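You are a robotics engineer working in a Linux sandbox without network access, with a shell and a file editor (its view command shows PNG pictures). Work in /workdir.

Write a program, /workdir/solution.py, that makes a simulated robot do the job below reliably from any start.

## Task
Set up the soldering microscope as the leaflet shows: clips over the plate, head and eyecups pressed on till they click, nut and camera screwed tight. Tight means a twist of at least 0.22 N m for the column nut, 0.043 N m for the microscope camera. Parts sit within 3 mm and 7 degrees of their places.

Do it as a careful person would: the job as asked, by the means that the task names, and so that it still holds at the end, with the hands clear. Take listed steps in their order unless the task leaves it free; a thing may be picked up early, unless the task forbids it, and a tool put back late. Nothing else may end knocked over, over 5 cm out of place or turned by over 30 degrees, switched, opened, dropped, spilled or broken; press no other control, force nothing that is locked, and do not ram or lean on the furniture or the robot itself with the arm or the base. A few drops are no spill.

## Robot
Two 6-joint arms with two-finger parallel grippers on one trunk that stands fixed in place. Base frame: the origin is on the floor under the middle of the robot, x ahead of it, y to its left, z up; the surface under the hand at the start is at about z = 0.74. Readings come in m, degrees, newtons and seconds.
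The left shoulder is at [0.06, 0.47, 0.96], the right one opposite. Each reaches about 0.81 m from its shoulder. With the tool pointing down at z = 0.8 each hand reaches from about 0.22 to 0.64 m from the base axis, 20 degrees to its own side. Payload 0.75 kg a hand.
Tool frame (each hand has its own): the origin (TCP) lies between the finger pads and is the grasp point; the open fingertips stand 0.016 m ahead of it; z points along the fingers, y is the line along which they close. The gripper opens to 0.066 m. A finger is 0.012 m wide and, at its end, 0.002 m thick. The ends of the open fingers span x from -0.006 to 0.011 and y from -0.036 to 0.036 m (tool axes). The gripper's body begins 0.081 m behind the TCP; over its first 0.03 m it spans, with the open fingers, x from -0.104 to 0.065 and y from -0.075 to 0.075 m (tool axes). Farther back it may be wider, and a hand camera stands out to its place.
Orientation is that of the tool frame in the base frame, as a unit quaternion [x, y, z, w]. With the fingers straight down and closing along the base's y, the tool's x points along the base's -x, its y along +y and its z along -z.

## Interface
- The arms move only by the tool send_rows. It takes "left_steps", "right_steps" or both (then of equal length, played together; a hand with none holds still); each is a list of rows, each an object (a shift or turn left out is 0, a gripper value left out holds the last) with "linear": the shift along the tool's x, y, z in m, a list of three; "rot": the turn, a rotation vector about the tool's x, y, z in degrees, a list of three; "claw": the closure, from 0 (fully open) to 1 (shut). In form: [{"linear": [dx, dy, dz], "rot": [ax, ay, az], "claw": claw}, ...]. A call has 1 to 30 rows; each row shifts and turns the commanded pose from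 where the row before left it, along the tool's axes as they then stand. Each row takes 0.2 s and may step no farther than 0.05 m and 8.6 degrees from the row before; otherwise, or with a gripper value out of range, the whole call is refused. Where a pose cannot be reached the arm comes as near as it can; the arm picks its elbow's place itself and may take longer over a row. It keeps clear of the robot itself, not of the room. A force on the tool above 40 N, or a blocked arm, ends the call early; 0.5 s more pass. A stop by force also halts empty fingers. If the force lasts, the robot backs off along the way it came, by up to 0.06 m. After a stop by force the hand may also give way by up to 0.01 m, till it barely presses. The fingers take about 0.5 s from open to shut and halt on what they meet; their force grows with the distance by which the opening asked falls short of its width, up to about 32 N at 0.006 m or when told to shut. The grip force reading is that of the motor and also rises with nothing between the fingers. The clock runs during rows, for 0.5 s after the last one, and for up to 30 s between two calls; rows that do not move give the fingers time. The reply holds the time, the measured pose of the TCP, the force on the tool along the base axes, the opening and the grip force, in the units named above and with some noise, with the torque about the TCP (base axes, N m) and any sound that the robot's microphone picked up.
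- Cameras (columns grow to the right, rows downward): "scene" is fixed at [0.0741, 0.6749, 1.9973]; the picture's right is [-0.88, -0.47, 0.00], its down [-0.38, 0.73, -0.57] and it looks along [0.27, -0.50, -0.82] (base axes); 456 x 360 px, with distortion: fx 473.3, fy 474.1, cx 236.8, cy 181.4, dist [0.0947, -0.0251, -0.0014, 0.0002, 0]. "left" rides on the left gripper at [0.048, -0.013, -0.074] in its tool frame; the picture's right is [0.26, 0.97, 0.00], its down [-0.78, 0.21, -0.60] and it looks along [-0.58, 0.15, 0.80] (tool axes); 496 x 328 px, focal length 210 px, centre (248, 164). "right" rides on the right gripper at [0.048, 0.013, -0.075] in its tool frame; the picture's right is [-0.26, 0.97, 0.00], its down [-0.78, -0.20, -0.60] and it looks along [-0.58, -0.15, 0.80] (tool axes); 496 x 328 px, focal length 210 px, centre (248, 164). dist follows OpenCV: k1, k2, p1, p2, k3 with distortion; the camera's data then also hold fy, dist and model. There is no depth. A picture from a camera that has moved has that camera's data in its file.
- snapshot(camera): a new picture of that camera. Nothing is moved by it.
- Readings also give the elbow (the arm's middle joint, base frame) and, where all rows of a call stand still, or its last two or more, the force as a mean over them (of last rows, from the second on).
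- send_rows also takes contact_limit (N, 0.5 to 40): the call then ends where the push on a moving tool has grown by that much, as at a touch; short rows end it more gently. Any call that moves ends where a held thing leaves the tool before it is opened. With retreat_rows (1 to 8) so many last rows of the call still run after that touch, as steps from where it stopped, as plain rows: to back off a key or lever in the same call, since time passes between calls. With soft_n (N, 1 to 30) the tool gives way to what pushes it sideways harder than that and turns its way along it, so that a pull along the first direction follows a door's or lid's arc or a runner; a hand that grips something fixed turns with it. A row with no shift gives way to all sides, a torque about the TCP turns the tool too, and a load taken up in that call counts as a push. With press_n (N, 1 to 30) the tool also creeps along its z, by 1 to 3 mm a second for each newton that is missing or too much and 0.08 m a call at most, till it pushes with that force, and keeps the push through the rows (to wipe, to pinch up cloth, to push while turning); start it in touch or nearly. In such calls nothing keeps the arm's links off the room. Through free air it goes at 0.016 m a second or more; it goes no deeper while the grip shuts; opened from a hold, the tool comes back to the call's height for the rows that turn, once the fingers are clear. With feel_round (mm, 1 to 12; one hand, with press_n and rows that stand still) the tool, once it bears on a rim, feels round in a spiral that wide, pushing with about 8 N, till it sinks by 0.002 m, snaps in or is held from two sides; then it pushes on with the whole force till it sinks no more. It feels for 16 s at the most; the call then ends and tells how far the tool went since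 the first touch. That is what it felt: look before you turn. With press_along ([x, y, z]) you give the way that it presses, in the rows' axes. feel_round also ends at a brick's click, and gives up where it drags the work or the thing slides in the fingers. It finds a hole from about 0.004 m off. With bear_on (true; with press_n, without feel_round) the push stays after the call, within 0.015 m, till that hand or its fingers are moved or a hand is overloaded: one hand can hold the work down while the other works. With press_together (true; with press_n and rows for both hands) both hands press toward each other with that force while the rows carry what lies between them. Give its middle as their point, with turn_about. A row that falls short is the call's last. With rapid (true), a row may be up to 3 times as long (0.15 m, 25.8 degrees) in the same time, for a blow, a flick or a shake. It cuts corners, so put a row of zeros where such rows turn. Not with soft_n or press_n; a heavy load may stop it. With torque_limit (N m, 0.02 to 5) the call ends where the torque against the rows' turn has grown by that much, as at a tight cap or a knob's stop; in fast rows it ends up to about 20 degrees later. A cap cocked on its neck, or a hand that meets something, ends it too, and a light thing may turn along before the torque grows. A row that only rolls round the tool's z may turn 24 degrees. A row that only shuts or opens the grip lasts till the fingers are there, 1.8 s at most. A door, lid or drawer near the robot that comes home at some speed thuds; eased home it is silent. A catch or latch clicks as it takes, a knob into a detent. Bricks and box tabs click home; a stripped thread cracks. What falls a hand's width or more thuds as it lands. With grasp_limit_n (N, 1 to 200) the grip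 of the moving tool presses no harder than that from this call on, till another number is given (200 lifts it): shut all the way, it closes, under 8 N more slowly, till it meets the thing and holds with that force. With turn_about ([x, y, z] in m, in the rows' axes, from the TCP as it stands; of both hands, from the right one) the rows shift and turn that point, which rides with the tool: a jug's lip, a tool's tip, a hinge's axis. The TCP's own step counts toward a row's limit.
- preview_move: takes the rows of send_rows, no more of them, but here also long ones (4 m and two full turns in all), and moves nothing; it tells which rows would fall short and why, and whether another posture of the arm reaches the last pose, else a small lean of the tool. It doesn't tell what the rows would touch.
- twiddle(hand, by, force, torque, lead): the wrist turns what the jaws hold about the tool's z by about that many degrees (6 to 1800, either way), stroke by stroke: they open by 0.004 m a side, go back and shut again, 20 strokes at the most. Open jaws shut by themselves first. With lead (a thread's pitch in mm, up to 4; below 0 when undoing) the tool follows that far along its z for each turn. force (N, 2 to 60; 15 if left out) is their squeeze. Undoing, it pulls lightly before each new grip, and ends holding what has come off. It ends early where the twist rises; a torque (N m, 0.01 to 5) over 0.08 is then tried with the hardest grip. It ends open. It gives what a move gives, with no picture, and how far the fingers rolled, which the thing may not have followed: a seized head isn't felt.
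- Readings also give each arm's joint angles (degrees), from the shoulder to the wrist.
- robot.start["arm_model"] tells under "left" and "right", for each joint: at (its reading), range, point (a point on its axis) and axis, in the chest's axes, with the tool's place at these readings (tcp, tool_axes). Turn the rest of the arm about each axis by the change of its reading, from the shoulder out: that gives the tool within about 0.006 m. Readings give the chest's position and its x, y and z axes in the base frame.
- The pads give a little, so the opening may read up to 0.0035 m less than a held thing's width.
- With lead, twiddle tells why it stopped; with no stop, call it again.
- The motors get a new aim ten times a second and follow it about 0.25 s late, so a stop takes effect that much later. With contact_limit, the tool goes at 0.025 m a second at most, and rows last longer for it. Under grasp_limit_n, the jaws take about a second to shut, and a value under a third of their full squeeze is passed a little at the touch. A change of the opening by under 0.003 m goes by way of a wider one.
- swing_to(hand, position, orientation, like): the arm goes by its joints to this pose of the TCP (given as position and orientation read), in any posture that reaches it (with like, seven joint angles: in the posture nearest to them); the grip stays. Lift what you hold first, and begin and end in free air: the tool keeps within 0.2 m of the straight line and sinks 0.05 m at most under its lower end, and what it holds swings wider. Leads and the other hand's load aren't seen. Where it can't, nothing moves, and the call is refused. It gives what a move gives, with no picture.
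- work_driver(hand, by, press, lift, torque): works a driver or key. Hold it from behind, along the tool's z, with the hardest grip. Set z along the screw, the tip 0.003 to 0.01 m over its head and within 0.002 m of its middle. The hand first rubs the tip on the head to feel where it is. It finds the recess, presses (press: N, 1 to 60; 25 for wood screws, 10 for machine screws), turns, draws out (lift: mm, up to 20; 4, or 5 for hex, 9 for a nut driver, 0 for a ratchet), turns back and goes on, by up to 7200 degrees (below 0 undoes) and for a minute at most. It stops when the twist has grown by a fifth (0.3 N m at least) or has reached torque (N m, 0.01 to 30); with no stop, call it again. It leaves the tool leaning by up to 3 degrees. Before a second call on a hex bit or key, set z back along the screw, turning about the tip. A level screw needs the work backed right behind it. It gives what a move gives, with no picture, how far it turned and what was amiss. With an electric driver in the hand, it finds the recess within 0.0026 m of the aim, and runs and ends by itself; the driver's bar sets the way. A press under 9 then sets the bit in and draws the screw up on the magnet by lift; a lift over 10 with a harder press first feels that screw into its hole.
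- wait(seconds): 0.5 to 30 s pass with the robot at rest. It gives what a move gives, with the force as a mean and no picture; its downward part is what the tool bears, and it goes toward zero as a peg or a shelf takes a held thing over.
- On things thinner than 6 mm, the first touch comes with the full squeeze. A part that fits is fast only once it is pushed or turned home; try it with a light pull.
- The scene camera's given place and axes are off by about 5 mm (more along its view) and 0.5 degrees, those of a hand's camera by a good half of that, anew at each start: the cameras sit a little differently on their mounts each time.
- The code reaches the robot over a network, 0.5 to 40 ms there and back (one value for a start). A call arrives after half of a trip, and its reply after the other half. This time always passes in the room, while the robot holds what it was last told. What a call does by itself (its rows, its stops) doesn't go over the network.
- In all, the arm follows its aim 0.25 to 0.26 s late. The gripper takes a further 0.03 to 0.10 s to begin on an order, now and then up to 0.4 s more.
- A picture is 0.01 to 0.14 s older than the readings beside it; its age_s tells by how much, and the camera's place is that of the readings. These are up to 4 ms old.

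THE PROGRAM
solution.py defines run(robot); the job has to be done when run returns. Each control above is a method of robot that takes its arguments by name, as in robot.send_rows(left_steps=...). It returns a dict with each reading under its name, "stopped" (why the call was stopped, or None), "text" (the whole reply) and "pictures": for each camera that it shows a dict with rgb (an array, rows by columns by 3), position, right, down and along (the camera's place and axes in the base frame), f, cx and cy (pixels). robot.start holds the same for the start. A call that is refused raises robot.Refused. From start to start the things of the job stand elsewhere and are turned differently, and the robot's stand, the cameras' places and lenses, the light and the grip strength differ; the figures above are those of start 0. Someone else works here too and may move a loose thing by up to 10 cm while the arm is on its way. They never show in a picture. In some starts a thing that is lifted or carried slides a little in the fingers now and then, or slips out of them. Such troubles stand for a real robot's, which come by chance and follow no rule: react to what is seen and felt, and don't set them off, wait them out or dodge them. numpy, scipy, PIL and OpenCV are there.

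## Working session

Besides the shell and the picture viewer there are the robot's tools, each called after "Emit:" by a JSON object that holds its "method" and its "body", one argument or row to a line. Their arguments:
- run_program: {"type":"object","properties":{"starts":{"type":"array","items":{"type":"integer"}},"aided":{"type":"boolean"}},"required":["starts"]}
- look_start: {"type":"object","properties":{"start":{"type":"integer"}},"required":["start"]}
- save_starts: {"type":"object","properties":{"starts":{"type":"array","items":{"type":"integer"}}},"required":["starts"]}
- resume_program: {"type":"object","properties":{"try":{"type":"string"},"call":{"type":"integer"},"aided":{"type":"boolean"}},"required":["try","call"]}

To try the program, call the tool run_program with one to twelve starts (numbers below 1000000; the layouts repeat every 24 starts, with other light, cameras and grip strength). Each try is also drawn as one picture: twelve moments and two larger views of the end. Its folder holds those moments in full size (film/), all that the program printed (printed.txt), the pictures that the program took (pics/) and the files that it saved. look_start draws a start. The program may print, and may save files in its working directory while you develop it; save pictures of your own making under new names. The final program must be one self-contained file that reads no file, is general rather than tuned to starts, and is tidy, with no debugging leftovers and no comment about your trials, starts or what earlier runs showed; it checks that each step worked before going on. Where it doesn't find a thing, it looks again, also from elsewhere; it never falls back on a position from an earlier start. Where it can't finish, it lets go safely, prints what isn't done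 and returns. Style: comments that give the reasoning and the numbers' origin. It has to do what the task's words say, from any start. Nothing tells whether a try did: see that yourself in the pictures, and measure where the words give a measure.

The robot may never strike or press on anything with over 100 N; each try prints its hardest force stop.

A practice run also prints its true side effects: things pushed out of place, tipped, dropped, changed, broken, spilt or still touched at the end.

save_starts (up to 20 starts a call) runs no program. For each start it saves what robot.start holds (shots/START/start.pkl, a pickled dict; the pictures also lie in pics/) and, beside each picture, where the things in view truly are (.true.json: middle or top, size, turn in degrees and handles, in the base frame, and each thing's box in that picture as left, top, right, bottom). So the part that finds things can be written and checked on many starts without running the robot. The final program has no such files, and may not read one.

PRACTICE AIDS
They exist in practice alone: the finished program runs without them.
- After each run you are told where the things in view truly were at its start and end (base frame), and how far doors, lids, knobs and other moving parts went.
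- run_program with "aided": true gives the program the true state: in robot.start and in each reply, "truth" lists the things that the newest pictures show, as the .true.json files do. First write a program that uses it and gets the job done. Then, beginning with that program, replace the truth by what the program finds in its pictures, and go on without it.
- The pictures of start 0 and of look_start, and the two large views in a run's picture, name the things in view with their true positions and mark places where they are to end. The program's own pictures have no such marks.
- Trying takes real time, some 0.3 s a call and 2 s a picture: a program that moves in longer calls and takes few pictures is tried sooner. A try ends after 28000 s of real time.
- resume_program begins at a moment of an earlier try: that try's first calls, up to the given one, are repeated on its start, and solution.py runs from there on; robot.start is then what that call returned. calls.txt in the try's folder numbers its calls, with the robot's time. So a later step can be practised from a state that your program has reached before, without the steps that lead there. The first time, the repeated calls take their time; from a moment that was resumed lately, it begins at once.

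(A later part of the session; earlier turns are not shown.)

Emit:
{"method": "run_program", "body": {
  "starts": [144,145,146,147,148,149,150,151,152,153,154,155]
}}

```text
start 144: the program ran to its end; ended at 1593 s after 1130 calls; force stops 0; side effects: none; picture: runs/067_start144/film.png
truly, at the start (base frame, m): stage plate middle [0.343, 0.288, 0.751], turned -151.0 degrees; stage clip middle [0.363, 0.128, 0.753], turned -27.0 degrees; stage clip middle [0.338, 0.194, 0.753], turned 12.0 degrees; long spacer middle [0.519, 0.232, 0.785], turned 133.0 degrees; focus arm middle [0.494, 0.136, 0.773], turned -90.0 degrees; red collar middle [0.325, 0.052, 0.754], turned -173.0 degrees; ring light middle [0.438, 0.267, 0.762], turned -145.0 degrees; zoom body middle [0.636, -0.149, 0.785], turned -61.0 degrees; eyepiece middle [0.414, -0.236, 0.773], turned -5.0 degrees; eyepiece middle [0.417, -0.599, 0.755], turned -38.0 degrees; camera adapter middle [0.394, -0.298, 0.776], turned -173.0 degrees; column nut middle [0.471, 0.387, 0.748], turned 69.0 degrees; microscope head middle [0.54, -0.407, 0.784], turned -126.0 degrees; eyecup middle [0.659, -0.234, 0.748], turned 129.0 degrees; eyecup middle [0.649, -0.354, 0.748], turned -164.0 degrees; microscope camera middle [0.437, -0.412, 0.769], turned 76.0 degrees
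truly, at the end (base frame, m): stage plate middle [0.404, -0.097, 0.773], turned 2.0 degrees; stage clip middle [0.421, -0.064, 0.776], turned -26.0 degrees; stage clip middle [0.421, -0.132, 0.776], turned -153.0 degrees; long spacer middle [0.509, -0.098, 0.819], turned 90.0 degrees; focus arm middle [0.451, -0.098, 0.882], turned -90.0 degrees; red collar middle [0.509, -0.098, 0.913], turned 90.0 degrees; ring light middle [0.404, -0.098, 0.865], turned 63.0 degrees; zoom body middle [0.41, -0.098, 0.891], turned -89.0 degrees; eyepiece middle [0.371, -0.066, 0.996], turned 42.0 degrees; eyepiece middle [0.368, -0.128, 0.996], turned 102.0 degrees; camera adapter middle [0.414, -0.099, 0.994], turned -17.0 degrees; column nut middle [0.509, -0.098, 0.927], turned -99.0 degrees; microscope head middle [0.395, -0.098, 0.964], turned -93.0 degrees; eyecup middle [0.355, -0.127, 1.019], turned -90.0 degrees; eyecup middle [0.358, -0.066, 1.019], turned -45.0 degrees; microscope camera middle [0.414, -0.099, 1.038], turned -89.0 degrees
Trying again: the stage plate does not go in.
Trying again: the stage plate does not go in.
Trying again: the stage plate is not in its place.
The microscope is set up.

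start 145: the program ran to its end; ended at 1509 s after 993 calls; force stops 0; side effects: none; picture: runs/067_start145/film.png
truly, at the start (base frame, m): stage plate middle [0.232, 0.245, 0.753], turned -33.0 degrees; stage clip middle [0.424, 0.498, 0.745], turned -155.0 degrees; stage clip middle [0.242, 0.367, 0.753], turned 44.0 degrees; long spacer middle [0.477, 0.178, 0.785], turned -9.0 degrees; focus arm middle [0.394, 0.286, 0.773], turned -90.0 degrees; red collar middle [0.311, 0.21, 0.754], turned 102.0 degrees; ring light middle [0.252, 0.43, 0.762], turned 162.0 degrees; zoom body middle [0.533, 0.01, 0.785], turned -167.0 degrees; eyepiece middle [0.372, -0.28, 0.773], turned -45.0 degrees; eyepiece middle [0.336, -0.097, 0.773], turned -67.0 degrees; camera adapter middle [0.209, -0.163, 0.776], turned 75.0 degrees; column nut middle [0.329, 0.468, 0.748], turned 105.0 degrees; microscope head middle [0.465, -0.25, 0.784], turned 145.0 degrees; eyecup middle [0.306, -0.336, 0.754], turned 136.0 degrees; eyecup middle [0.229, -0.275, 0.756], turned 87.0 degrees; microscope camera middle [0.616, -0.073, 0.761], turned -125.0 degrees
truly, at the end (base frame, m): stage plate middle [0.302, 0.052, 0.773], turned 75.0 degrees; stage clip middle [0.32, 0.085, 0.776], turned -28.0 degrees; stage clip middle [0.319, 0.018, 0.776], turned -153.0 degrees; long spacer middle [0.407, 0.051, 0.819], turned 89.0 degrees; focus arm middle [0.349, 0.052, 0.882], turned -91.0 degrees; red collar middle [0.407, 0.051, 0.913], turned 89.0 degrees; ring light middle [0.301, 0.053, 0.865], turned 148.0 degrees; zoom body middle [0.308, 0.053, 0.891], turned -93.0 degrees; eyepiece middle [0.265, 0.025, 0.996], turned 2.0 degrees; eyepiece middle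 [0.27, 0.087, 0.996], turned -35.0 degrees; camera adapter middle [0.312, 0.053, 0.994], turned -7.0 degrees; column nut middle [0.407, 0.051, 0.927], turned -156.0 degrees; microscope head middle [0.293, 0.054, 0.964], turned -94.0 degrees; eyecup middle [0.252, 0.026, 1.019], turned -103.0 degrees; eyecup middle [0.257, 0.088, 1.019], turned -3.0 degrees; microscope camera middle [0.312, 0.053, 1.038], turned -89.0 degrees
Trying again: the stage clip is not where it was.
Trying again: the stage clip is not where it was.
The microscope is set up.

start 146: the program ran to its end; ended at 1313 s after 892 calls; force stops 0; side effects: none; picture: runs/067_start146/film.png
truly, at the start (base frame, m): stage plate middle [0.272, 0.191, 0.753], turned -163.0 degrees; stage clip middle [0.379, 0.425, 0.745], turned 15.0 degrees; long spacer middle [0.475, 0.167, 0.785], turned 89.0 degrees; focus arm middle [0.444, 0.236, 0.773], turned -90.0 degrees; red collar middle [0.349, 0.156, 0.754], turned 117.0 degrees; ring light middle [0.278, 0.38, 0.762], turned 48.0 degrees; zoom body middle [0.572, -0.162, 0.785], turned 101.0 degrees; eyepiece middle [0.313, -0.155, 0.773], turned -11.0 degrees; eyepiece middle [0.582, -0.043, 0.765], turned -94.0 degrees; camera adapter middle [0.324, -0.314, 0.776], turned 87.0 degrees; column nut middle [0.586, 0.072, 0.748], turned -174.0 degrees; microscope head middle [0.561, -0.278, 0.781], turned -5.0 degrees; eyecup middle [0.439, -0.199, 0.756], turned 82.0 degrees; eyecup middle [0.391, -0.292, 0.756], turned -162.0 degrees; microscope camera middle [0.451, -0.376, 0.769], turned -10.0 degrees; microscope stand middle [0.392, 0.001, 0.84], turned -90.0 degrees
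truly, at the end (base frame, m): stage plate middle [0.352, 0.002, 0.773], turned -67.0 degrees; stage clip middle [0.369, -0.032, 0.776], turned -153.0 degrees; long spacer middle [0.457, 0.002, 0.819], turned 0.0 degrees; focus arm middle [0.399, 0.002, 0.882], turned -91.0 degrees; red collar middle [0.457, 0.002, 0.913], turned 179.0 degrees; ring light middle [0.351, 0.002, 0.865], turned 60.0 degrees; zoom body middle [0.357, 0.002, 0.891], turned -91.0 degrees; eyepiece middle [0.317, 0.034, 0.996], turned 24.0 degrees; eyepiece middle [0.316, -0.028, 0.996], turned 20.0 degrees; camera adapter middle [0.361, 0.002, 0.994], turned 177.0 degrees; column nut middle [0.457, 0.002, 0.927], turned 73.0 degrees; microscope head middle [0.342, 0.003, 0.964], turned -91.0 degrees; eyecup middle [0.303, -0.028, 1.019], turned 100.0 degrees; eyecup middle [0.304, 0.034, 1.019], turned -179.0 degrees; microscope camera middle [0.361, 0.002, 1.038], turned 92.0 degrees
The microscope is set up.

start 147: the program ran to its end; ended at 1446 s after 1003 calls; force stops 0; side effects: none; picture: runs/067_start147/film.png
truly, at the start (base frame, m): stage plate middle [0.287, 0.394, 0.751], turned 132.0 degrees; stage clip middle [0.303, 0.256, 0.763], turned -90.0 degrees; stage clip middle [0.293, 0.313, 0.753], turned -26.0 degrees; long spacer middle [0.29, 0.111, 0.785], turned 89.0 degrees; focus arm middle [0.444, 0.236, 0.773], turned -90.0 degrees; red collar middle [0.3, 0.171, 0.754], turned 31.0 degrees; ring light middle [0.419, 0.363, 0.762], turned -42.0 degrees; zoom body middle [0.609, -0.074, 0.785], turned -105.0 degrees; eyepiece middle [0.31, -0.24, 0.773], turned 94.0 degrees; eyepiece middle [0.279, -0.35, 0.773], turned -47.0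 degrees; camera adapter middle [0.336, -0.356, 0.776], turned -179.0 degrees; column nut middle [0.427, 0.151, 0.756], turned -59.0 degrees; microscope head middle [0.438, -0.405, 0.779], turned -3.0 degrees; eyecup middle [0.668, -0.249, 0.748], turned 178.0 degrees; eyecup middle [0.682, -0.169, 0.748], turned 162.0 degrees; microscope camera middle [0.389, -0.262, 0.769], turned 27.0 degrees
truly, at the end (base frame, m): stage plate middle [0.353, 0.001, 0.773], turned 155.0 degrees; stage clip middle [0.37, -0.033, 0.776], turned -154.0 degrees; long spacer middle [0.458, 0.0, 0.819], turned 0.0 degrees; focus arm middle [0.4, 0.001, 0.882], turned -91.0 degrees; red collar middle [0.459, 0.0, 0.913], turned 89.0 degrees; ring light middle [0.353, 0.002, 0.865], turned -63.0 degrees; zoom body middle [0.359, 0.002, 0.891], turned -93.0 degrees; eyepiece middle [0.319, 0.034, 0.996], turned 117.0 degrees; eyepiece middle [0.319, -0.028, 0.996], turned 33.0 degrees; camera adapter middle [0.364, 0.002, 0.994], turned 35.0 degrees; column nut middle [0.458, 0.0, 0.927], turned 36.0 degrees; microscope head middle [0.344, 0.002, 0.964], turned -91.0 degrees; eyecup middle [0.305, -0.028, 1.019], turned -54.0 degrees; eyecup middle [0.306, 0.034, 1.019], turned -71.0 degrees; microscope camera middle [0.364, 0.002, 1.038], turned 91.0 degrees
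Trying again: the stage clip is not where it was.
Trying again: the stage clip is not where it was.
Trying again: the fingers do not get round the column nut.
The microscope is set up.

start 148: the program ran to its end; ended at 1370 s after 959 calls; force stops 0; side effects: none; picture: runs/067_start148/film.png
truly, at the start (base frame, m): stage plate middle [0.279, 0.387, 0.752], turned 43.0 degrees; stage clip middle [0.268, 0.168, 0.753], turned -15.0 degrees; stage clip middle [0.381, 0.129, 0.753], turned 30.0 degrees; long spacer middle [0.58, 0.046, 0.777], turned -122.0 degrees; focus arm middle [0.444, 0.236, 0.773], turned -90.0 degrees; red collar middle [0.25, -0.08, 0.754], turned -7.0 degrees; ring light middle [0.388, 0.318, 0.762], turned 5.0 degrees; zoom body middle [0.47, -0.225, 0.793], turned -49.0 degrees; eyepiece middle [0.387, -0.125, 0.773], turned -165.0 degrees; eyepiece middle [0.508, -0.368, 0.773], turned 32.0 degrees; camera adapter middle [0.65, -0.042, 0.768], turned 120.0 degrees; column nut middle [0.468, 0.419, 0.748], turned -165.0 degrees; microscope head middle [0.275, -0.363, 0.784], turned 178.0 degrees; eyecup middle [0.37, -0.24, 0.756], turned -93.0 degrees; microscope camera middle [0.396, -0.427, 0.76], turned 84.0 degrees; microscope stand middle [0.392, 0.001, 0.84], turned -90.0 degrees
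truly, at the end (base frame, m): stage plate middle [0.352, 0.002, 0.773], turned -89.0 degrees; stage clip middle [0.369, -0.032, 0.776], turned -153.0 degrees; long spacer middle [0.456, 0.002, 0.819], turned -90.0 degrees; focus arm middle [0.398, 0.002, 0.882], turned -91.0 degrees; red collar middle [0.457, 0.002, 0.913], turned 179.0 degrees; eyepiece middle [0.316, 0.034, 0.996], turned -82.0 degrees; eyepiece middle [0.318, -0.028, 0.996], turned 99.0 degrees; camera adapter middle [0.361, 0.004, 0.994], turned 90.0 degrees; column nut middle [0.457, 0.002, 0.927], turned 106.0 degrees; microscope head middle [0.342, 0.004, 0.964], turned -88.0 degrees; eyecup middle [0.302, 0.033, 1.019], turned -96.0 degrees; eyecup middle [0.305, -0.029, 1.019], turned -65.0 degrees; microscope camera middle [0.361, 0.004, 1.038], turned -90.0 degrees
Trying again: the fingers do not get round the column nut.
The microscope is set up.

start 149: the program ran to its end; ended at 1918 s after 1219 calls; force stops 0; side effects: none; picture: runs/067_start149/film.png
truly, at the start (base frame, m): stage plate middle [0.397, 0.344, 0.753], turned -57.0 degrees; stage clip middle [0.514, 0.421, 0.745], turned 70.0 degrees; stage clip middle [0.248, 0.356, 0.752], turned 11.0 degrees; long spacer middle [0.315, 0.373, 0.785], turned -23.0 degrees; focus arm middle [0.618, 0.023, 0.769], turned 83.0 degrees; red collar middle [0.376, 0.115, 0.754], turned 163.0 degrees; ring light middle [0.487, 0.231, 0.762], turned 117.0 degrees; zoom body middle [0.663, -0.165, 0.785], turned -179.0 degrees; eyepiece middle [0.292, 0.136, 0.773], turned 55.0 degrees; eyepiece middle [0.446, -0.321, 0.773], turned 34.0 degrees; camera adapter middle [0.317, -0.323, 0.776], turned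 -6.0 degrees; column nut middle [0.474, 0.31, 0.756], turned -17.0 degrees; microscope head middle [0.563, -0.326, 0.78], turned -166.0 degrees; eyecup middle [0.352, -0.179, 0.756], turned 92.0 degrees; eyecup middle [0.33, -0.391, 0.752], turned -58.0 degrees; microscope camera middle [0.41, -0.22, 0.769], turned -38.0 degrees
truly, at the end (base frame, m): stage plate middle [0.352, 0.002, 0.773], turned 145.0 degrees; stage clip middle [0.369, 0.036, 0.776], turned -26.0 degrees; long spacer middle [0.457, 0.002, 0.819], turned 0.0 degrees; focus arm middle [0.399, 0.002, 0.882], turned -90.0 degrees; red collar middle [0.457, 0.002, 0.913], turned 179.0 degrees; ring light middle [0.352, 0.003, 0.865], turned 145.0 degrees; zoom body middle [0.358, 0.003, 0.891], turned -92.0 degrees; eyepiece middle [0.317, -0.027, 0.996], turned 0.0 degrees; eyepiece middle [0.318, 0.035, 0.996], turned 79.0 degrees; camera adapter middle [0.362, 0.003, 0.994], turned 175.0 degrees; column nut middle [0.457, 0.002, 0.927], turned -86.0 degrees; microscope head middle [0.343, 0.004, 0.964], turned -92.0 degrees; eyecup middle [0.305, 0.036, 1.019], turned 32.0 degrees; eyecup middle [0.304, -0.026, 1.019], turned 55.0 degrees; microscope camera middle [0.362, 0.003, 1.038], turned -88.0 degrees
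Trying again: the fingers missed the focus arm.
Trying again: the focus arm lies otherwise than it seemed to.
Trying again: the red collar is not where it was.
Trying again: the right arm was stopped: stopped in row 21 (right hand): the held thing left the tool; the commanded pose is now the measured one.
Trying again: the right arm was stopped: stopped in row 11 (right hand): the held thing left the tool; the commanded pose is now the measured one.
Trying again: the right arm was stopped: stopped in row 11 (right hand): the held thing left the tool; the commanded pose is now the measured one.
The microscope is set up.

start 150: the program ran to its end; ended at 947 s after 550 calls; force stops 0; side effects: none; picture: runs/067_start150/film.png
truly, at the start (base frame, m): stage plate middle [0.273, 0.169, 0.753], turned -74.0 degrees; stage clip middle [0.414, 0.305, 0.753], turned -43.0 degrees; stage clip middle [0.272, 0.347, 0.753], turned -74.0 degrees; long spacer middle [0.382, 0.121, 0.785], turned -175.0 degrees; focus arm middle [0.444, 0.236, 0.773], turned -90.0 degrees; red collar middle [0.583, 0.074, 0.746], turned 117.0 degrees; ring light middle [0.398, 0.394, 0.76], turned 82.0 degrees; zoom body middle [0.631, -0.132, 0.766], turned -89.0 degrees; eyepiece middle [0.336, -0.361, 0.773], turned -171.0 degrees; eyepiece middle [0.274, -0.347, 0.773], turned -10.0 degrees; camera adapter middle [0.316, -0.157, 0.776], turned 133.0 degrees; column nut middle [0.526, 0.355, 0.756], turned -83.0 degrees; microscope head middle [0.452, -0.324, 0.784], turned 119.0 degrees; eyecup middle [0.678, -0.176, 0.748], turned 97.0 degrees; eyecup middle [0.259, -0.134, 0.756], turned -122.0 degrees; microscope camera middle [0.341, -0.303, 0.769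], turned 28.0 degrees
truly, at the end (base frame, m): stage plate middle [0.352, 0.001, 0.773], turned 13.0 degrees; stage clip middle [0.369, 0.034, 0.776], turned -26.0 degrees; stage clip middle [0.37, -0.033, 0.776], turned -155.0 degrees; long spacer middle [0.457, 0.001, 0.819], turned -180.0 degrees; focus arm middle [0.399, 0.001, 0.881], turned -90.0 degrees; red collar middle [0.607, 0.001, 0.746], turned 116.0 degrees; ring light middle [0.398, 0.394, 0.76], turned 82.0 degrees; zoom body middle [0.631, -0.132, 0.766], turned -89.0 degrees; eyepiece middle [0.336, -0.361, 0.773], turned -171.0 degrees; eyepiece middle [0.274, -0.347, 0.773], turned -10.0 degrees; camera adapter middle [0.316, -0.157, 0.776], turned 133.0 degrees; column nut middle [0.526, 0.355, 0.756], turned -83.0 degrees; microscope head middle [0.452, -0.324, 0.784], turned 119.0 degrees; eyecup middle [0.678, -0.176, 0.748], turned 97.0 degrees; eyecup middle [0.259, -0.134, 0.756], turned -122.0 degrees; microscope camera middle [0.341, -0.303, 0.769], turned 28.0 degrees
Trying again: the red collar is not where it was.
Trying again: no hand can take the red collar where it lies.
Trying again: no hand can take the red collar where it lies.
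Trying again: no hand can take the red collar where it lies.
Trying again: no hand can take the red collar where it lies.
Trying again: no hand can take the red collar where it lies.
Trying again: no hand can take the red collar where it lies.
Trying again: no hand can take the red collar where it lies.
Trying again: no hand can take the red collar where it lies.
Trying again: no hand can take the red collar where it lies.
Trying again: no hand can take the red collar where it lies.
Trying again: no hand can take the red collar where it lies.
Trying again: no hand can take the red collar where it lies.
Trying again: no hand can take the red collar where it lies.
Trying again: no hand can take the red collar where it lies.
Trying again: no hand can take the red collar where it lies.
Trying again: no hand can take the red collar where it lies.
Trying again: no hand can take the red collar where it lies.
Trying again: no hand can take the red collar where it lies.
Trying again: no hand can take the red collar where it lies.
Trying again: no hand can take the red collar where it lies.
Trying again: no hand can take the red collar where it lies.
Giving up: the red collar cannot be brought to its place.
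Not done: red collar, column nut, ring light, zoom body, microscope head, eyepiece, eyepiece, eyecup, eyecup, camera adapter, microscope camera.

start 151: the program ran to its end; ended at 1594 s after 1099 calls; force stops 0; side effects: none; picture: runs/067_start151/film.png
truly, at the start (base frame, m): stage plate middle [0.352, 0.211, 0.753], turned -90.0 degrees; stage clip middle [0.493, 0.195, 0.753], turned -65.0 degrees; stage clip middle [0.497, 0.434, 0.747], turned -132.0 degrees; long spacer middle [0.555, 0.163, 0.785], turned -171.0 degrees; focus arm middle [0.494, 0.286, 0.773], turned -90.0 degrees; red collar middle [0.417, 0.204, 0.754], turned -71.0 degrees; ring light middle [0.371, 0.413, 0.762], turned -83.0 degrees; zoom body middle [0.475, -0.113, 0.793], turned -58.0 degrees; eyepiece middle [0.306, -0.09, 0.773], turned 86.0 degrees; eyepiece middle [0.363, -0.17, 0.773], turned 54.0 degrees; camera adapter middle [0.301, -0.245, 0.776], turned -157.0 degrees; column nut middle [0.483, 0.384, 0.756], turned -90.0 degrees; microscope head middle [0.604, -0.249, 0.78], turned 67.0 degrees; eyecup middle [0.634, -0.122, 0.748], turned 150.0 degrees; eyecup middle [0.442, -0.219, 0.756], turned -36.0 degrees; microscope camera middle [0.449, -0.299, 0.769], turned -1.0 degrees
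truly, at the end (base frame, m): stage plate middle [0.407, 0.055, 0.773], turned -75.0 degrees; stage clip middle [0.423, 0.089, 0.776], turned -25.0 degrees; long spacer middle [0.512, 0.057, 0.819], turned -89.0 degrees; focus arm middle [0.454, 0.056, 0.882], turned -90.0 degrees; red collar middle [0.512, 0.057, 0.913], turned 90.0 degrees; eyepiece middle [0.38, 0.019, 0.996], turned 95.0 degrees; eyepiece middle [0.366, 0.08, 0.996], turned 74.0 degrees; camera adapter middle [0.417, 0.06, 0.994], turned 61.0 degrees; column nut middle [0.512, 0.057, 0.927], turned 149.0 degrees; microscope head middle [0.398, 0.055, 0.964], turned -77.0 degrees; eyecup middle [0.368, 0.016, 1.019], turned -106.0 degrees; eyecup middle [0.353, 0.077, 1.019], turned 54.0 degrees; microscope camera middle [0.417, 0.06, 1.038], turned -88.0 degrees
Trying again: as it is held now, the stage clip leaves no room for the hand.
Trying again: the focus arm is not where it was.
Trying again: the microscope head does not click.
The microscope is set up.

start 152: the program ran to its end; ended at 1424 s after 963 calls; force stops 0; side effects: none; picture: runs/067_start152/film.png
truly, at the start (base frame, m): stage plate middle [0.236, 0.276, 0.753], turned 178.0 degrees; stage clip middle [0.446, 0.538, 0.75], turned -89.0 degrees; stage clip middle [0.372, 0.58, 0.745], turned 115.0 degrees; long spacer middle [0.51, 0.125, 0.777], turned -152.0 degrees; focus arm middle [0.394, 0.386, 0.773], turned -90.0 degrees; red collar middle [0.525, 0.006, 0.746], turned -173.0 degrees; ring light middle [0.239, 0.416, 0.762], turned -130.0 degrees; zoom body middle [0.323, -0.171, 0.793], turned 91.0 degrees; eyepiece middle [0.214, -0.018, 0.773], turned 132.0 degrees; eyepiece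 middle [0.249, -0.25, 0.765], turned -177.0 degrees; camera adapter middle [0.263, -0.098, 0.776], turned 118.0 degrees; column nut middle [0.259, 0.518, 0.756], turned 24.0 degrees; microscope head middle [0.372, -0.086, 0.784], turned 172.0 degrees; eyecup middle [0.357, 0.269, 0.756], turned 141.0 degrees; eyecup middle [0.234, -0.18, 0.756], turned 157.0 degrees; microscope camera middle [0.459, -0.225, 0.769], turned 49.0 degrees
truly, at the end (base frame, m): focus arm middle [0.35, 0.151, 0.882], turned -91.0 degrees; red collar middle [0.408, 0.15, 0.913], turned -91.0 degrees; ring light middle [0.302, 0.152, 0.865], turned -151.0 degrees; zoom body middle [0.309, 0.152, 0.891], turned -94.0 degrees; eyepiece middle [0.27, 0.185, 0.996], turned 106.0 degrees; eyepiece middle [0.267, 0.124, 0.996], turned 160.0 degrees; camera adapter middle [0.313, 0.153, 0.994], turned 97.0 degrees; column nut middle [0.408, 0.15, 0.927], turned -112.0 degrees; microscope head middle [0.294, 0.153, 0.964], turned -93.0 degrees; eyecup middle [0.257, 0.186, 1.019], turned 112.0 degrees; eyecup middle [0.254, 0.124, 1.019], turned 90.0 degrees; microscope camera middle [0.313, 0.153, 1.038], turned 91.0 degrees
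The microscope is set up.

start 153: the program ran to its end; ended at 1382 s after 986 calls; force stops 0; side effects: none; picture: runs/067_start153/film.png
truly, at the start (base frame, m): stage plate middle [0.32, 0.216, 0.753], turned 93.0 degrees; stage clip middle [0.261, 0.13, 0.753], turned -94.0 degrees; stage clip middle [0.515, 0.468, 0.745], turned 95.0 degrees; long spacer middle [0.468, 0.17, 0.785], turned 166.0 degrees; focus arm middle [0.444, 0.286, 0.773], turned -90.0 degrees; red collar middle [0.4, 0.187, 0.754], turned -154.0 degrees; ring light middle [0.303, 0.49, 0.754], turned -147.0 degrees; zoom body middle [0.605, 0.014, 0.785], turned -46.0 degrees; eyepiece middle [0.523, -0.307, 0.773], turned 89.0 degrees; eyepiece middle [0.45, -0.328, 0.773], turned 166.0 degrees; camera adapter middle [0.432, -0.085, 0.776], turned 168.0 degrees; column nut middle [0.493, 0.41, 0.756], turned -116.0 degrees; microscope head middle [0.649, -0.214, 0.776], turned -162.0 degrees; eyecup middle [0.483, -0.148, 0.756], turned -118.0 degrees; eyecup middle [0.641, -0.076, 0.748], turned -69.0 degrees; microscope camera middle [0.469, -0.238, 0.769], turned 2.0 degrees
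truly, at the end (base frame, m): long spacer middle [0.459, 0.05, 0.819], turned -90.0 degrees; focus arm middle [0.401, 0.05, 0.882], turned -91.0 degrees; red collar middle [0.459, 0.049, 0.913], turned -1.0 degrees; zoom body middle [0.36, 0.051, 0.891], turned -92.0 degrees; eyepiece middle [0.319, 0.021, 0.996], turned 150.0 degrees; eyepiece middle [0.32, 0.083, 0.996], turned -139.0 degrees; camera adapter middle [0.364, 0.051, 0.994], turned -92.0 degrees; column nut middle [0.459, 0.05, 0.927], turned 95.0 degrees; microscope head middle [0.345, 0.051, 0.964], turned -91.0 degrees; eyecup middle [0.307, 0.083, 1.019], turned -124.0 degrees; microscope camera middle [0.364, 0.051, 1.038], turned 92.0 degrees
Trying again: the fingers do not get round the microscope head.
The microscope is set up.

start 154: the program ran to its end; ended at 1526 s after 1046 calls; force stops 0; side effects: none; picture: runs/067_start154/film.png
truly, at the start (base frame, m): stage plate middle [0.265, -0.037, 0.753], turned -173.0 degrees; stage clip middle [0.29, 0.065, 0.753], turned -2.0 degrees; stage clip middle [0.485, -0.072, 0.753], turned 154.0 degrees; long spacer middle [0.378, 0.258, 0.777], turned 98.0 degrees; focus arm middle [0.444, 0.036, 0.773], turned -90.0 degrees; red collar middle [0.275, 0.221, 0.746], turned 173.0 degrees; ring light middle [0.387, -0.057, 0.762], turned 144.0 degrees; zoom body middle [0.326, -0.428, 0.793], turned -62.0 degrees; eyepiece middle [0.274, -0.546, 0.773], turned 25.0 degrees; eyepiece middle [0.551, -0.197, 0.765], turned 157.0 degrees; camera adapter middle [0.561, -0.495, 0.768], turned -162.0 degrees; column nut middle [0.488, 0.149, 0.756], turned -176.0 degrees; microscope head middle [0.382, -0.591,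 0.782], turned 94.0 degrees; eyecup middle [0.604, -0.353, 0.748], turned -12.0 degrees; eyecup middle [0.487, -0.572, 0.756], turned 151.0 degrees; microscope camera middle [0.484, -0.473, 0.769], turned 153.0 degrees
truly, at the end (base frame, m): stage plate middle [0.352, -0.198, 0.773], turned 163.0 degrees; stage clip middle [0.369, -0.232, 0.776], turned -154.0 degrees; stage clip middle [0.369, -0.164, 0.776], turned -26.0 degrees; long spacer middle [0.457, -0.198, 0.819], turned -90.0 degrees; focus arm middle [0.399, -0.198, 0.882], turned -91.0 degrees; red collar middle [0.457, -0.199, 0.913], turned 89.0 degrees; ring light middle [0.351, -0.197, 0.865], turned 135.0 degrees; zoom body middle [0.358, -0.197, 0.891], turned -92.0 degrees; eyepiece middle [0.318, -0.165, 0.996], turned 108.0 degrees; eyepiece middle [0.316, -0.226, 0.996], turned -124.0 degrees; camera adapter middle [0.362, -0.197, 0.994], turned -78.0 degrees; column nut middle [0.457, -0.198, 0.927], turned -119.0 degrees; microscope head middle [0.343, -0.196, 0.964], turned -92.0 degrees; eyecup middle [0.305, -0.164, 1.019], turned 90.0 degrees; eyecup middle [0.303, -0.226, 1.019], turned -135.0 degrees; microscope camera middle [0.362, -0.197, 1.038], turned -89.0 degrees
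The microscope is set up.

start 155: the program ran to its end; ended at 1437 s after 1015 calls; force stops 0; side effects: none; picture: runs/067_start155/film.png
truly, at the start (base frame, m): stage plate middle [0.547, 0.198, 0.753], turned 116.0 degrees; stage clip middle [0.293, 0.035, 0.747], turned -47.0 degrees; stage clip middle [0.361, 0.211, 0.753], turned -13.0 degrees; long spacer middle [0.537, 0.417, 0.785], turned 59.0 degrees; focus arm middle [0.494, 0.286, 0.773], turned -90.0 degrees; red collar middle [0.31, 0.282, 0.754], turned 119.0 degrees; ring light middle [0.452, 0.376, 0.762], turned -90.0 degrees; zoom body middle [0.667, -0.051, 0.785], turned 15.0 degrees; eyepiece middle [0.401, -0.221, 0.773], turned -100.0 degrees; eyepiece middle [0.58, -0.319, 0.773], turned -79.0 degrees; camera adapter middle [0.424, -0.085, 0.776], turned -116.0 degrees; column nut middle [0.389, 0.478, 0.748], turned 165.0 degrees; microscope head middle [0.616, -0.173, 0.776], turned -141.0 degrees; eyecup middle [0.476, -0.087, 0.756], turned 5.0 degrees; eyecup middle [0.62, 0.066, 0.748], turned 162.0 degrees; microscope camera middle [0.348, -0.328, 0.769], turned 34.0 degrees
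truly, at the end (base frame, m): stage plate middle [0.402, 0.051, 0.773], turned 75.0 degrees; stage clip middle [0.42, 0.018, 0.776], turned -155.0 degrees; stage clip middle [0.419, 0.085, 0.776], turned -26.0 degrees; long spacer middle [0.507, 0.051, 0.819], turned 0.0 degrees; focus arm middle [0.449, 0.051, 0.882], turned -91.0 degrees; red collar middle [0.507, 0.051, 0.913], turned -91.0 degrees; ring light middle [0.401, 0.052, 0.865], turned -121.0 degrees; zoom body middle [0.407, 0.052, 0.891], turned -92.0 degrees; eyepiece middle [0.368, 0.084, 0.996], turned -86.0 degrees; eyepiece middle [0.366, 0.022, 0.996], turned 26.0 degrees; camera adapter middle [0.411, 0.051, 0.994], turned 136.0 degrees; column nut middle [0.507, 0.051, 0.927], turned -111.0 degrees; microscope head middle [0.392, 0.052, 0.964], turned -92.0 degrees; eyecup middle [0.355, 0.085, 1.019], turned 75.0 degrees; eyecup middle [0.353, 0.023, 1.019], turned 151.0 degrees; microscope camera middle [0.411, 0.052, 1.038], turned 91.0 degrees
Trying again: the stage plate is not where it was.
Trying again: the fingers do not get round the microscope head.
Trying again: the fingers do not get round the microscope camera.
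The microscope is set up.
```

```bash
cd /workdir && cat src/j_plan.py && cat src/da_kit.py
```

```text
# ---------------------------------------------------------------- choosing arm and grasp

PLAY = 9 * MM                                   # the least by which the fingers open beyond a part


class Site:
    """A pose at which a part is taken up or put down, and what each grasp costs there.
    The part comes and goes along `way`: for 25 mm, or if it has an `entry`, until it is 22 mm clear of that."""

    def __init__(self, scene, part, T, way=EZ, entry=3 * MM, variants=None, exact=False):
        self.scene, self.part, self.T, self.way, self.entry, self.exact = scene, part, T, way, entry, exact
        self.variants = part.spins if variants is None else variants
        self.known = {}

    def costs(self, arm, wanted):
        """For the wanted grasps (a mask): the least cost of each, and the variant of the pose that has it."""
        grasps = self.part.grasps
        cost, choice = self.known.setdefault(arm, (np.full(len(grasps), np.nan), np.zeros(len(grasps), int)))
        spans, wanted = np.array([grasp.span for grasp in grasps]), wanted & [g.rank < MAKESHIFT or not self.exact for g in grasps]
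        for span in set(spans[wanted & np.isnan(cost)]):
            new = np.flatnonzero(wanted & np.isnan(cost) & (spans == span))
            tools = self.T @ self.variants @ np.array([grasps[k].T for k in new])[:, None]
            table = self.rate(arm, tools.reshape(-1, 4, 4), span).reshape(len(new), -1)
            cost[new], choice[new] = table.min(1), table.argmin(1)
        return np.where(wanted, cost, np.inf), choice

    def rate(self, arm, tools, span):
        """Little room in the joints, little clearance, a hand that lies flat and a laden shoulder all cost.
        A gap no wider than the hand's aim is good (2.5 mm) is the last resort."""
        along = [pose(None, self.way * (self.entry + 22 * MM) * u) @ tools for u in (0.35, 1)]
        q = arm.angles(np.array([tools, tools @ at(z=-20), tools @ at(z=-45), *along]))
        room = arm.room(q).min(0)
        cost, alive = np.full(len(tools), np.inf), np.flatnonzero((room > 3) & (tools[:, 2, 2] < 0.1))
        gap = np.full(len(tools), np.inf)
        for k, allowance in enumerate(np.array([0, 3, 6, 0, 4]) * MM):
            gap[alive] = np.minimum(gap[alive], arm.gaps(q[k, alive], min(span + PLAY, arm.WIDEST), skip=[self.part],
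                                                         tips=2 * MM) - allowance)
            alive = alive[gap[alive] > 0]
        q = q[0, alive]
        cost[alive] = (np.maximum(22 - room[alive], 0) ** 2 / 60 + np.maximum(9 - gap[alive] / MM, 0) ** 2 / 10
                       + 1.5 * (1 + tools[alive, 2, 2]) + 0.1 * q[:, 3] ** 2 + 0.05 * q[:, 5] ** 2
                       + 2 * np.maximum(0.4 - arm.spare(q, self.part), 0) + 80 * (gap[alive] < 2.5 * MM))
        return cost


def lying_at(scene, part):
    """Where a loose part is now, with all the ways in which that pose can be read."""
    variants = part.spins
    if part.round:                              # one of its spins has the fingers close exactly level
        variants = turns(EZ, heading(part.T[2, :2]) + np.arange(0, 360, 7.5))
    if part.flip is not None:
        variants = np.concatenate([variants, variants @ part.flip])
    return Site(scene, part, part.T, variants=variants)


def seat_of(scene, part, T=None):
    """A part's own seat, or another of that kind."""
    T = part.seat if T is None else T
    return Site(scene, part, T, T[:3, 2], part.entry, exact=True)


def ease(site):
    """The cost of the best grasp at a site."""
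    return Move(site, site, site.scene.arms).cost


class Move:
    """The cheapest way for one arm to carry a part from one site to another."""

    def __init__(self, source, target, arms, shunned=()):
        self.part, self.target, self.cost, self.final = source.part, target, np.inf, False
        part = source.part
        own = np.array([grasp.cost for grasp in part.grasps])
        for arm in arms:
            first, second = (target, source) if target.exact or target.known and not source.known else (source, target)
            total = own + first.costs(arm, own < np.inf)[0]
            total += second.costs(arm, total < self.cost)[0]
            for other, grasp in shunned:        # what went wrong before is tried again only for want of better
                total += [(g.rank == grasp.rank) * (0.7 + 2.5 * (other is arm and np.abs(g.T - grasp.T).max() < 0.1)) for g in part.grasps]
            k = total.argmin()
            if total[k] < self.cost:
                self.cost, self.arm, self.grasp = total[k], arm, part.grasps[k]
                self.taken, self.given = (site.variants[site.known[arm][1][k]] for site in (source, target))


def free_spots(scene, part, reach):
    """Flat places on the board and the table with nothing within `reach`."""
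    spots = apply(scene.board.T, grid(np.arange(*WORK_X, .012), np.arange(*WORK_Y, .012), [0]))
    rim = turns(EZ, range(0, 360, 45))[:, :3, 0] * (min(reach, 30 * MM) + 4 * MM)
    ground = np.array([scene.ground(spots + offset) for offset in rim])
    spots[:, 2] = ground[0]
    on_bench = apply(inv(scene.board.T), spots)[:, 0] > WORK_X[0] + reach + 15 * MM
    spots = spots[on_bench & (np.ptp(ground, axis=0) == 0) & (np.abs(apply(inv(scene.board.T), spots)[:, 1]) < 0.5)]
    column = spots[:, None] + np.outer([6, 30, 60], EZ) * MM
    gaps = scene.clearance(column, 0, [scene.table, scene.board, part], horizon=reach + 30 * MM) - reach
    return spots[gaps > 8 * MM], gaps[gaps > 8 * MM]


def steady_lies(scene, part):
    """The ways in which a part stands or lies still, as far as they are of use from where it is."""
    if part.shape is CLIP:                      # on its head and its leaf's end
        lies = turn(EY, 90) @ turns(EZ, [86, -86])
        return [lie for lie in lies if abs(part.T[2, 1]) < 0.8 or lie[2, 1] * part.T[2, 1] > 0]
    if abs(part.T[2, 2]) < 0.6:
        return [np.eye(4), pose(levelled(part, scene)[:3, :3])]
    return [np.eye(4), turn(EY, 90)] if part.T[2, 2] < 0 and part.flip is None else [np.eye(4)]


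def rests(scene, part, rng, lies=None, raised=0.0):
    """Places where a part can be set down to be grasped anew."""
    sites = []
    for lie in lies or steady_lies(scene, part):
        spots, gaps = free_spots(scene, part, np.linalg.norm(apply(lie, part.skin - part.shape.middle)[:, :2], axis=1).max())
        # Where both arms reach, and in each arm's easy reach; roomy places first.
        far = np.array([np.linalg.norm(spots - arm.chain.shoulder, axis=1) for arm in scene.arms])
        merits, chosen = [far.max(0)] * 4 + [np.abs(one - 0.53) + 0.1 * far.max(0) for one in far] * 2, []
        for merit in merits:
            merit = merit - 3 * gaps + sum(np.linalg.norm(spots - spots[k], axis=1) < 0.05 for k in chosen)
            chosen += [merit.argmin()] if len(spots) else []
        count = 1 if part.round and lie[2, 2] > 0.9 else 2 if len(part.spins) == 4 and lie[2, 2] > 0.9 else 5
        for k in chosen:
            for T in turns(EZ, rng.uniform(0, 360) + np.arange(count) * (45 if count == 2 else 72)) @ lie:
                T[:3, 3] = spots[k] - T[:3, :3] @ part.shape.middle
                T[2, 3] += spots[k, 2] + raised - apply(T, part.shape.vertices)[:, 2].min()
                sites.append(Site(scene, part, T))
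    return sites


def release_site(scene, arm, rng):
    """Where a hand gets rid of its part: back where that lay, or at the nearest rest that the hold allows.
    If it allows none, then just above the bench, with the part as low as the hand can hold it."""
    part = arm.held
    fingers = apply(inv(arm.hold), hand_balls(arm.grasp.span)[:, :3])

    def lowest(lie, points):
        return apply(lie, points - part.shape.middle)[:, 2].min()

    def options():
        yield [Site(scene, part, arm.source, entry=14 * MM, exact=True)] * (arm.retried < 4) + rests(scene, part, rng)
        lies = turns(EY, range(135, 226, 15)) @ pose(arm.hold[:3, :3])
        for lie in sorted(lies, key=lambda lie: -lowest(lie, np.vstack([part.skin, fingers]))):
            yield rests(scene, part, rng, [lie], max(lowest(lie, part.skin) - lowest(lie, fingers), 0) + 2 * MM)

    for sites in options():
        costs = np.array([site.rate(arm, site.T @ site.variants @ inv(arm.hold), arm.grasp.span).min()
                          + 10 * np.linalg.norm(site.T[:3, 3] - part.middle) + rng.random() for site in sites])
        if (costs < np.inf).any():
            return sites[costs.argmin()]
    raise NoWay(f"there is no room to set the {part.name} down")


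def making_room(scene, part, rng):
    """If neighbours hem a part in: the move that takes the worst of them away."""
    everything = scene.parts

    def ease_without(others):
        scene.parts = [other for other in everything if other not in others]
        cost = ease(lying_at(scene, part))
        scene.parts = everything
        return cost

    def gap(other):
        return other.shape.distance(apply(inv(other.T) @ part.T, part.skin)).min()

    near = sorted((other for other in everything if other is not part and not other.mounted and gap(other) < 0.07), key=gap)
    if near and ease_without([]) > ease_without(near) + 12:
        for other in sorted(near, key=lambda other: ease_without([other])):
            here = lying_at(scene, other)
            moves = [Move(here, rest, scene.arms) for rest in rests(scene, other, rng)
                     if np.linalg.norm(rest.T[:3, 3] - part.middle) > 0.13]
            if moves and min(move.cost for move in moves) < 25:
                return min(moves, key=lambda move: move.cost)
    return None


def fetching(scene, part, rng, shunned):
    """If the microscope, built up to this part's turn, would bar the way to it: the move that takes it to a better place now."""
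    def ease_later(site):
        earlier = scene.kit[:scene.kit.index(part)]
        lying = [other.T for other in earlier]
        for other in earlier:
            other.T = other.seat
        cost = ease(Site(scene, part, site.T, variants=site.variants))
        for other, T in zip(earlier, lying):
            other.T = T
        return cost

    here = lying_at(scene, part)
    best, least = None, ease_later(here) - 4
    if least > 12 and least > ease(here):
        for rest in rests(scene, part, rng):
            move = Move(here, rest, scene.arms, shunned)
            if move.cost < least and move.cost + ease_later(rest) < least:
                best, least = move, move.cost + ease_later(rest)
    return best


def choose_among_twins(scene, part):
    """Of two equal parts, the one that is in a seat's way takes that seat; else each takes the one that is easier for it."""
    def cost(one, seat):
        in_the_way = one.shape.distance(apply(inv(one.T) @ seat, one.skin)).min() < 3 * MM
        return min(Move(lying_at(scene, one), seat_of(scene, one, seat), scene.arms).cost, 50) - 200 * in_the_way

    for twin in scene.parts:
        if twin.shape is part.shape and twin is not part and not twin.mounted:
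            if cost(twin, part.seat) + cost(part, twin.seat) < cost(part, part.seat) + cost(twin, twin.seat) - 1:
                part.T, twin.T = twin.T, part.T


def next_move(scene, part, rng, shunned):
    """Straight to the seat if that is easy; else to the rest from which the whole way is cheapest."""
    choose_among_twins(scene, part)
    here, seat = lying_at(scene, part), seat_of(scene, part)
    best = Move(here, seat, scene.arms, shunned)
    least, best.final = best.cost, True
    if least < 9:
        return best
    room = making_room(scene, part, rng)
    if room is not None:
        return room
    # A clip swivels in its hole, so it may go in askew and be set right from above.
    holes = [seat_of(scene, part, T) for T in part.seat @ turns(EZ, [-90, -60, -30, 30, 60, 90]) if part.shape is CLIP]
    for rest in holes + rests(scene, part, rng):
        there = Move(here, rest, scene.arms, shunned)
        if there.cost + 4 < least:
            # A rest with no way on still counts if it stands the part up or brings it nearer.
            gain = 5 * (rest.T[2, 2] - part.T[2, 2]) + 10 * np.linalg.norm(part.T[:2, 3] - seat.T[:2, 3]) \
                - 10 * np.linalg.norm(rest.T[:2, 3] - seat.T[:2, 3])
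            onward = [Move(rest, seat, scene.arms).cost, 60 - 5 * gain]
            if min(onward) > 20 and there.cost + 12 < least:
                onward += [Move(rest, hole, scene.arms).cost + 6 for hole in holes]
            if there.cost + 4 + min(onward) < least:
                best, least = there, there.cost + 4 + min(onward)
    if least == np.inf:
        raise Trouble(f"no hand can take the {part.name} where it lies")
    return best


# ---------------------------------------------------------------- the leaflet's steps

def about(height, axis, degrees):
    return at(z=height) @ turn(axis, degrees) @ at(z=-height)


ANY_SIDE, SQUARE = range(0, 360, 15), (0, 90, 180, 270)
PAD_MIDDLE, FINGERTIP = 3, 16.2                 # the pads' middle along the tool's x and their end along its z, mm
MAKESHIFT = 10                                  # the rank of a grasp that is too unsure for seating a part
LEANS = np.r_[-165:-60:15, -60:61:10, 75:181:15, -45, 45]


class Part(Thing):
    """A loose part and how it is mounted. Lengths are given in mm.

    key:     the colour by which it is looked for
    mass:    in kg, from the arm's sag under it
    seat:    the thing that takes it, and its pose there
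    entry:   how far above that pose it first meets its seat
    width:   what the fingers close on
    grips:   points (x, z) to pinch it at, each with the fingertips' reach past that point and, where the part
             is thinner there, its width; the best first
    sides:   the directions in which the fingers can lean
    makeshifts: grasps that only serve to carry it to a rest, each as a grip with its width, side and roll
    spins:   turns about its axis that change nothing; `flip`: a turn over that changes nothing
    twins:   poses that a picture may confuse with the true one
    short:   how far above its place it stops until it is pressed or screwed home
    tight:   the twist in N m that it is to be screwed to
    catch:   the greatest push in N that it may need to click home
    """

    def __init__(self, name, shape, key, mass, seat, entry, width, grips, sides=(0,), makeshifts=(), spins=(0,), flip=None,
                 twins=(), short=0.0, tight=None, catch=0):
        super().__init__(shape, np.eye(4), name)
        self.key, (self.parent, self.on_parent), self.entry, self.width = key, seat, entry * MM, width * MM
        self.mass, self.spins, self.flip, self.twins = mass, turns(EZ, spins), flip, np.array(twins)
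        self.short, self.tight, self.catch, self.round = short * MM, tight, catch, len(spins) > 4
        self.skin, self.clicked, self.done = shape.surface(80)[0], False, False
        self.radius = np.linalg.norm(self.skin[:, :2], axis=1).max()
        self.grasps = self.admitted([Grasp(self, rank, lean, *(*grip, width)[:4], side)
                                     for rank, grip in enumerate(grips) for side in sides for lean in LEANS]
                                    + [Grasp(self, MAKESHIFT, lean, *grip) for grip in makeshifts for lean in LEANS])

    @property
    def seat(self):
        return self.parent.T @ self.on_parent

    @property
    def mounted(self):
        return self.base is not None

    @property
    def caught(self):
        """The head's catch holds even half way, before it clicks; lifting it then would draw out the zoom body."""
        aside, up, tilt, _ = self.offset()
        return self.shape is HEAD and aside < 6 * MM and -12 * MM < up < 0.7 * self.short and tilt < 12

    def offset(self):
        """How far it is from its seat: aside and up in m, tilted and turned in degrees."""
        D = inv(self.seat) @ self.T
        if self.flip is not None and D[2, 2] < 0:
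            D = D @ self.flip
        turned = 0 if self.round else wrap(heading(D[:, 0]), 360 / len(self.spins))
        return np.hypot(*D[:2, 3]), D[2, 3], angle_between(D[:3, 2], EZ), turned

    def settle(self, height=0.0):
        """A seat fixes place and tilt better than a picture does; only the turn about the axis is kept as seen."""
        turned = 0 if self.shape is ZOOM else heading((inv(self.seat) @ self.T)[:, 0])      # a key holds the zoom body
        self.T = self.seat @ shift(z=height) @ turn(EZ, turned)
        self.fasten(self.parent)

    def admitted(self, grasps):
        """Those grasps in which the fingers, shut or open, meet the part with their pads alone."""
        skin = self.shape.surface(500)[0]
        x, y, z = np.moveaxis(carry(np.linalg.inv([grasp.T for grasp in grasps]), skin) / MM, -1, 0)
        left, right, inner, outer = (np.interp(z, FINGER_SECTIONS[:, 0], column) for column in FINGER_SECTIONS.T[1:])
        beyond = np.abs(y) - np.array([[grasp.width] for grasp in grasps]) / MM / 2
        swept = (z < FINGERTIP + 1) & (x > left - 0.5) & (x < right + 0.5) & (beyond > inner + 0.6) & (beyond < outer + 8)
        return [grasp for grasp, bad in zip(grasps, swept.any(1) | (z < -70).any(1)) if not bad]


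class Grasp:
    """The tool's pose in a part's axes. The fingers close across the part's axis, unless rolled, and lean from it.
    They open beyond `span`, and read between `least` and `width` once shut, since the pads give up to 3.5 mm.
    A square that is taken askew may `swing` flat between them."""

    def __init__(self, part, rank, lean, x, z, reach, width, side, roll=0):
        self.rank, self.lean, self.side, self.pinch, self.width = rank, lean, side, np.array([x, 0, z]) * MM, width * MM
        self.least = max(min(self.width, part.width) - 5 * MM, MM) if width > 3.5 else -np.inf
        self.span, self.swing = max(self.width, part.width), wrap(side, 90) * (rank == MAKESHIFT)
        self.T = at(x, 0, z) @ turn(EX, roll) @ turn(EZ, side) @ turn(EY, 180 - lean) @ at(-PAD_MIDDLE, 0, reach - FINGERTIP)
        self.cost = 0.7 * rank + min(abs(lean) / 25, 2 + abs(lean) / 90) + 5 * abs(self.swing) * part.radius


def askew(z, reach, width, sides=range(15, 90, 15)):
    """Grasps on a square toward its corners, whose radius is 3 mm."""
    return [(0, z, reach, (width - 6) * np.sqrt(2) * np.cos((side % 90 - 45) * DEG) + 6, side) for side in sides]


def kit(stand):
    """The parts in the leaflet's order."""
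    def column(height):
        return stand, at(65, 0, height)

    def clip(y):
        leaf = turn(EZ, heading((-25, -y)))     # from its hole toward the plate's middle
        return Part("stage clip", CLIP, STEEL, 0.01, (stand, at(-15, y, 10.4) @ leaf), 9.4, 13, [(0, 27, 2.5), (0, 5.5, 3, 4.8)],
                    ANY_SIDE, [(22, 19.8, 3, 0.8, 0, roll) for roll in (90, -90)], twins=[about(19.8, EX, 180)])

    def eyepiece(mouth):
        return Part("eyepiece", EYEPIECE, BLACK, 0.06, (head, mouth @ at(z=-21)), 21, 29.8, [(0, 33, 6), (0, 35, 4)],
                    spins=ANY_SIDE, twins=[about(32, EX, 180)])

    def cup(under):
        return Part("eyecup", CUP, GREEN, 0.01, (under, at(z=42.9)), 7.1, 35.4, [(0, 9, 4), (0, 10.5, 3)],
                    spins=ANY_SIDE, twins=[about(7.8, EX, 180)], short=2.5, catch=13)

    plate = Part("stage plate", PLATE, BLUE, 0.03, (stand, at(-40, 0, 19.8)), 2.4, 60, [(0, 7, 2.5), (0, 7.5, 1.5)],
                 spins=ANY_SIDE, flip=about(5, EX, 180))
    spacer = Part("long spacer", SPACER, BLACK, 0.05, column(33.8), 136.2, 34, [(0, 62, 8), (0, 50, 8), (0, 37, 8)],
                  makeshifts=askew(62, 8, 34), spins=SQUARE, flip=about(37.5, EX, 180))
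    arm = Part("focus arm", ARM, BLACK, 0.2, column(108.8), 61.2, 44.6, [(-10, 40, 8), (-5, 38, 8), (0, 30, 8)], (0, 180),
               askew(49.5, 2, 44.6, grid((90, 270), (-30, -15, 0, 15, 30)).sum(1)))
    collar = Part("red collar", COLLAR, RED, 0.01, column(158.8), 11.2, 34.2, [(0, 7, 3), (0, 8.5, 2)],
                  makeshifts=askew(7, 3, 34.2), spins=SQUARE, flip=about(6.1, EX, 180))
    nut = Part("column nut", NUT, BLACK, 0.02, column(170.8), 13.7, 37.4, [(0, 10.5, 3.5), (0, 12, 2.5)],
               spins=ANY_SIDE, short=8, tight=0.22)
    light = Part("ring light", LIGHT, YELLOW, 0.04, (arm, at(-105, 0, -6.1)), 19.5, 58.8, [(0, 25, 2.5), (0, 26, 1.5)], spins=ANY_SIDE)
    zoom = Part("zoom body", ZOOM, BLACK, 0.2, (arm, at(-105, 0, -10.8)), 33.7, 57, [(0, 57, 6), (0, 66, 8)], ANY_SIDE)
    # Screwing the camera on takes up the play of key and column, 3 degrees clockwise; a third of that is allowed for.
    head = Part("microscope head", HEAD, BLACK, 0.15, (zoom, at(z=82.3) @ turn(EZ, 1)), 8, 29.6,
                [(11, 50, 8), (11, 53, 5)], ANY_SIDE, short=5, catch=24)
    eyepieces = [eyepiece(mouth) for mouth in EYE_TUBES]
    adapter = Part("camera adapter", ADAPTER, NAVY, 0.05, (head, at(11, 0, 37.4)), 21, 29.8, [(0, 38, 8), (0, 41, 4)],
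                   spins=ANY_SIDE, twins=[about(35.7, EX, 180)])
    camera = Part("microscope camera", CAMERA, RED, 0.08, (adapter, at(z=51.4)), 4.9, 39.2, [(0, 27, 8)],
                  makeshifts=askew(29, 8, 39.2), spins=SQUARE, short=2.4, tight=0.043,
                  twins=[about(25.3, *way) for way in ((EX, 90), (EX, -90), (EY, 90), (EY, -90), (EX, 180))])
    return [plate, clip(50), clip(-50), spacer, arm, collar, nut, light, zoom, head,
            *eyepieces, *map(cup, eyepieces), adapter, camera]
```

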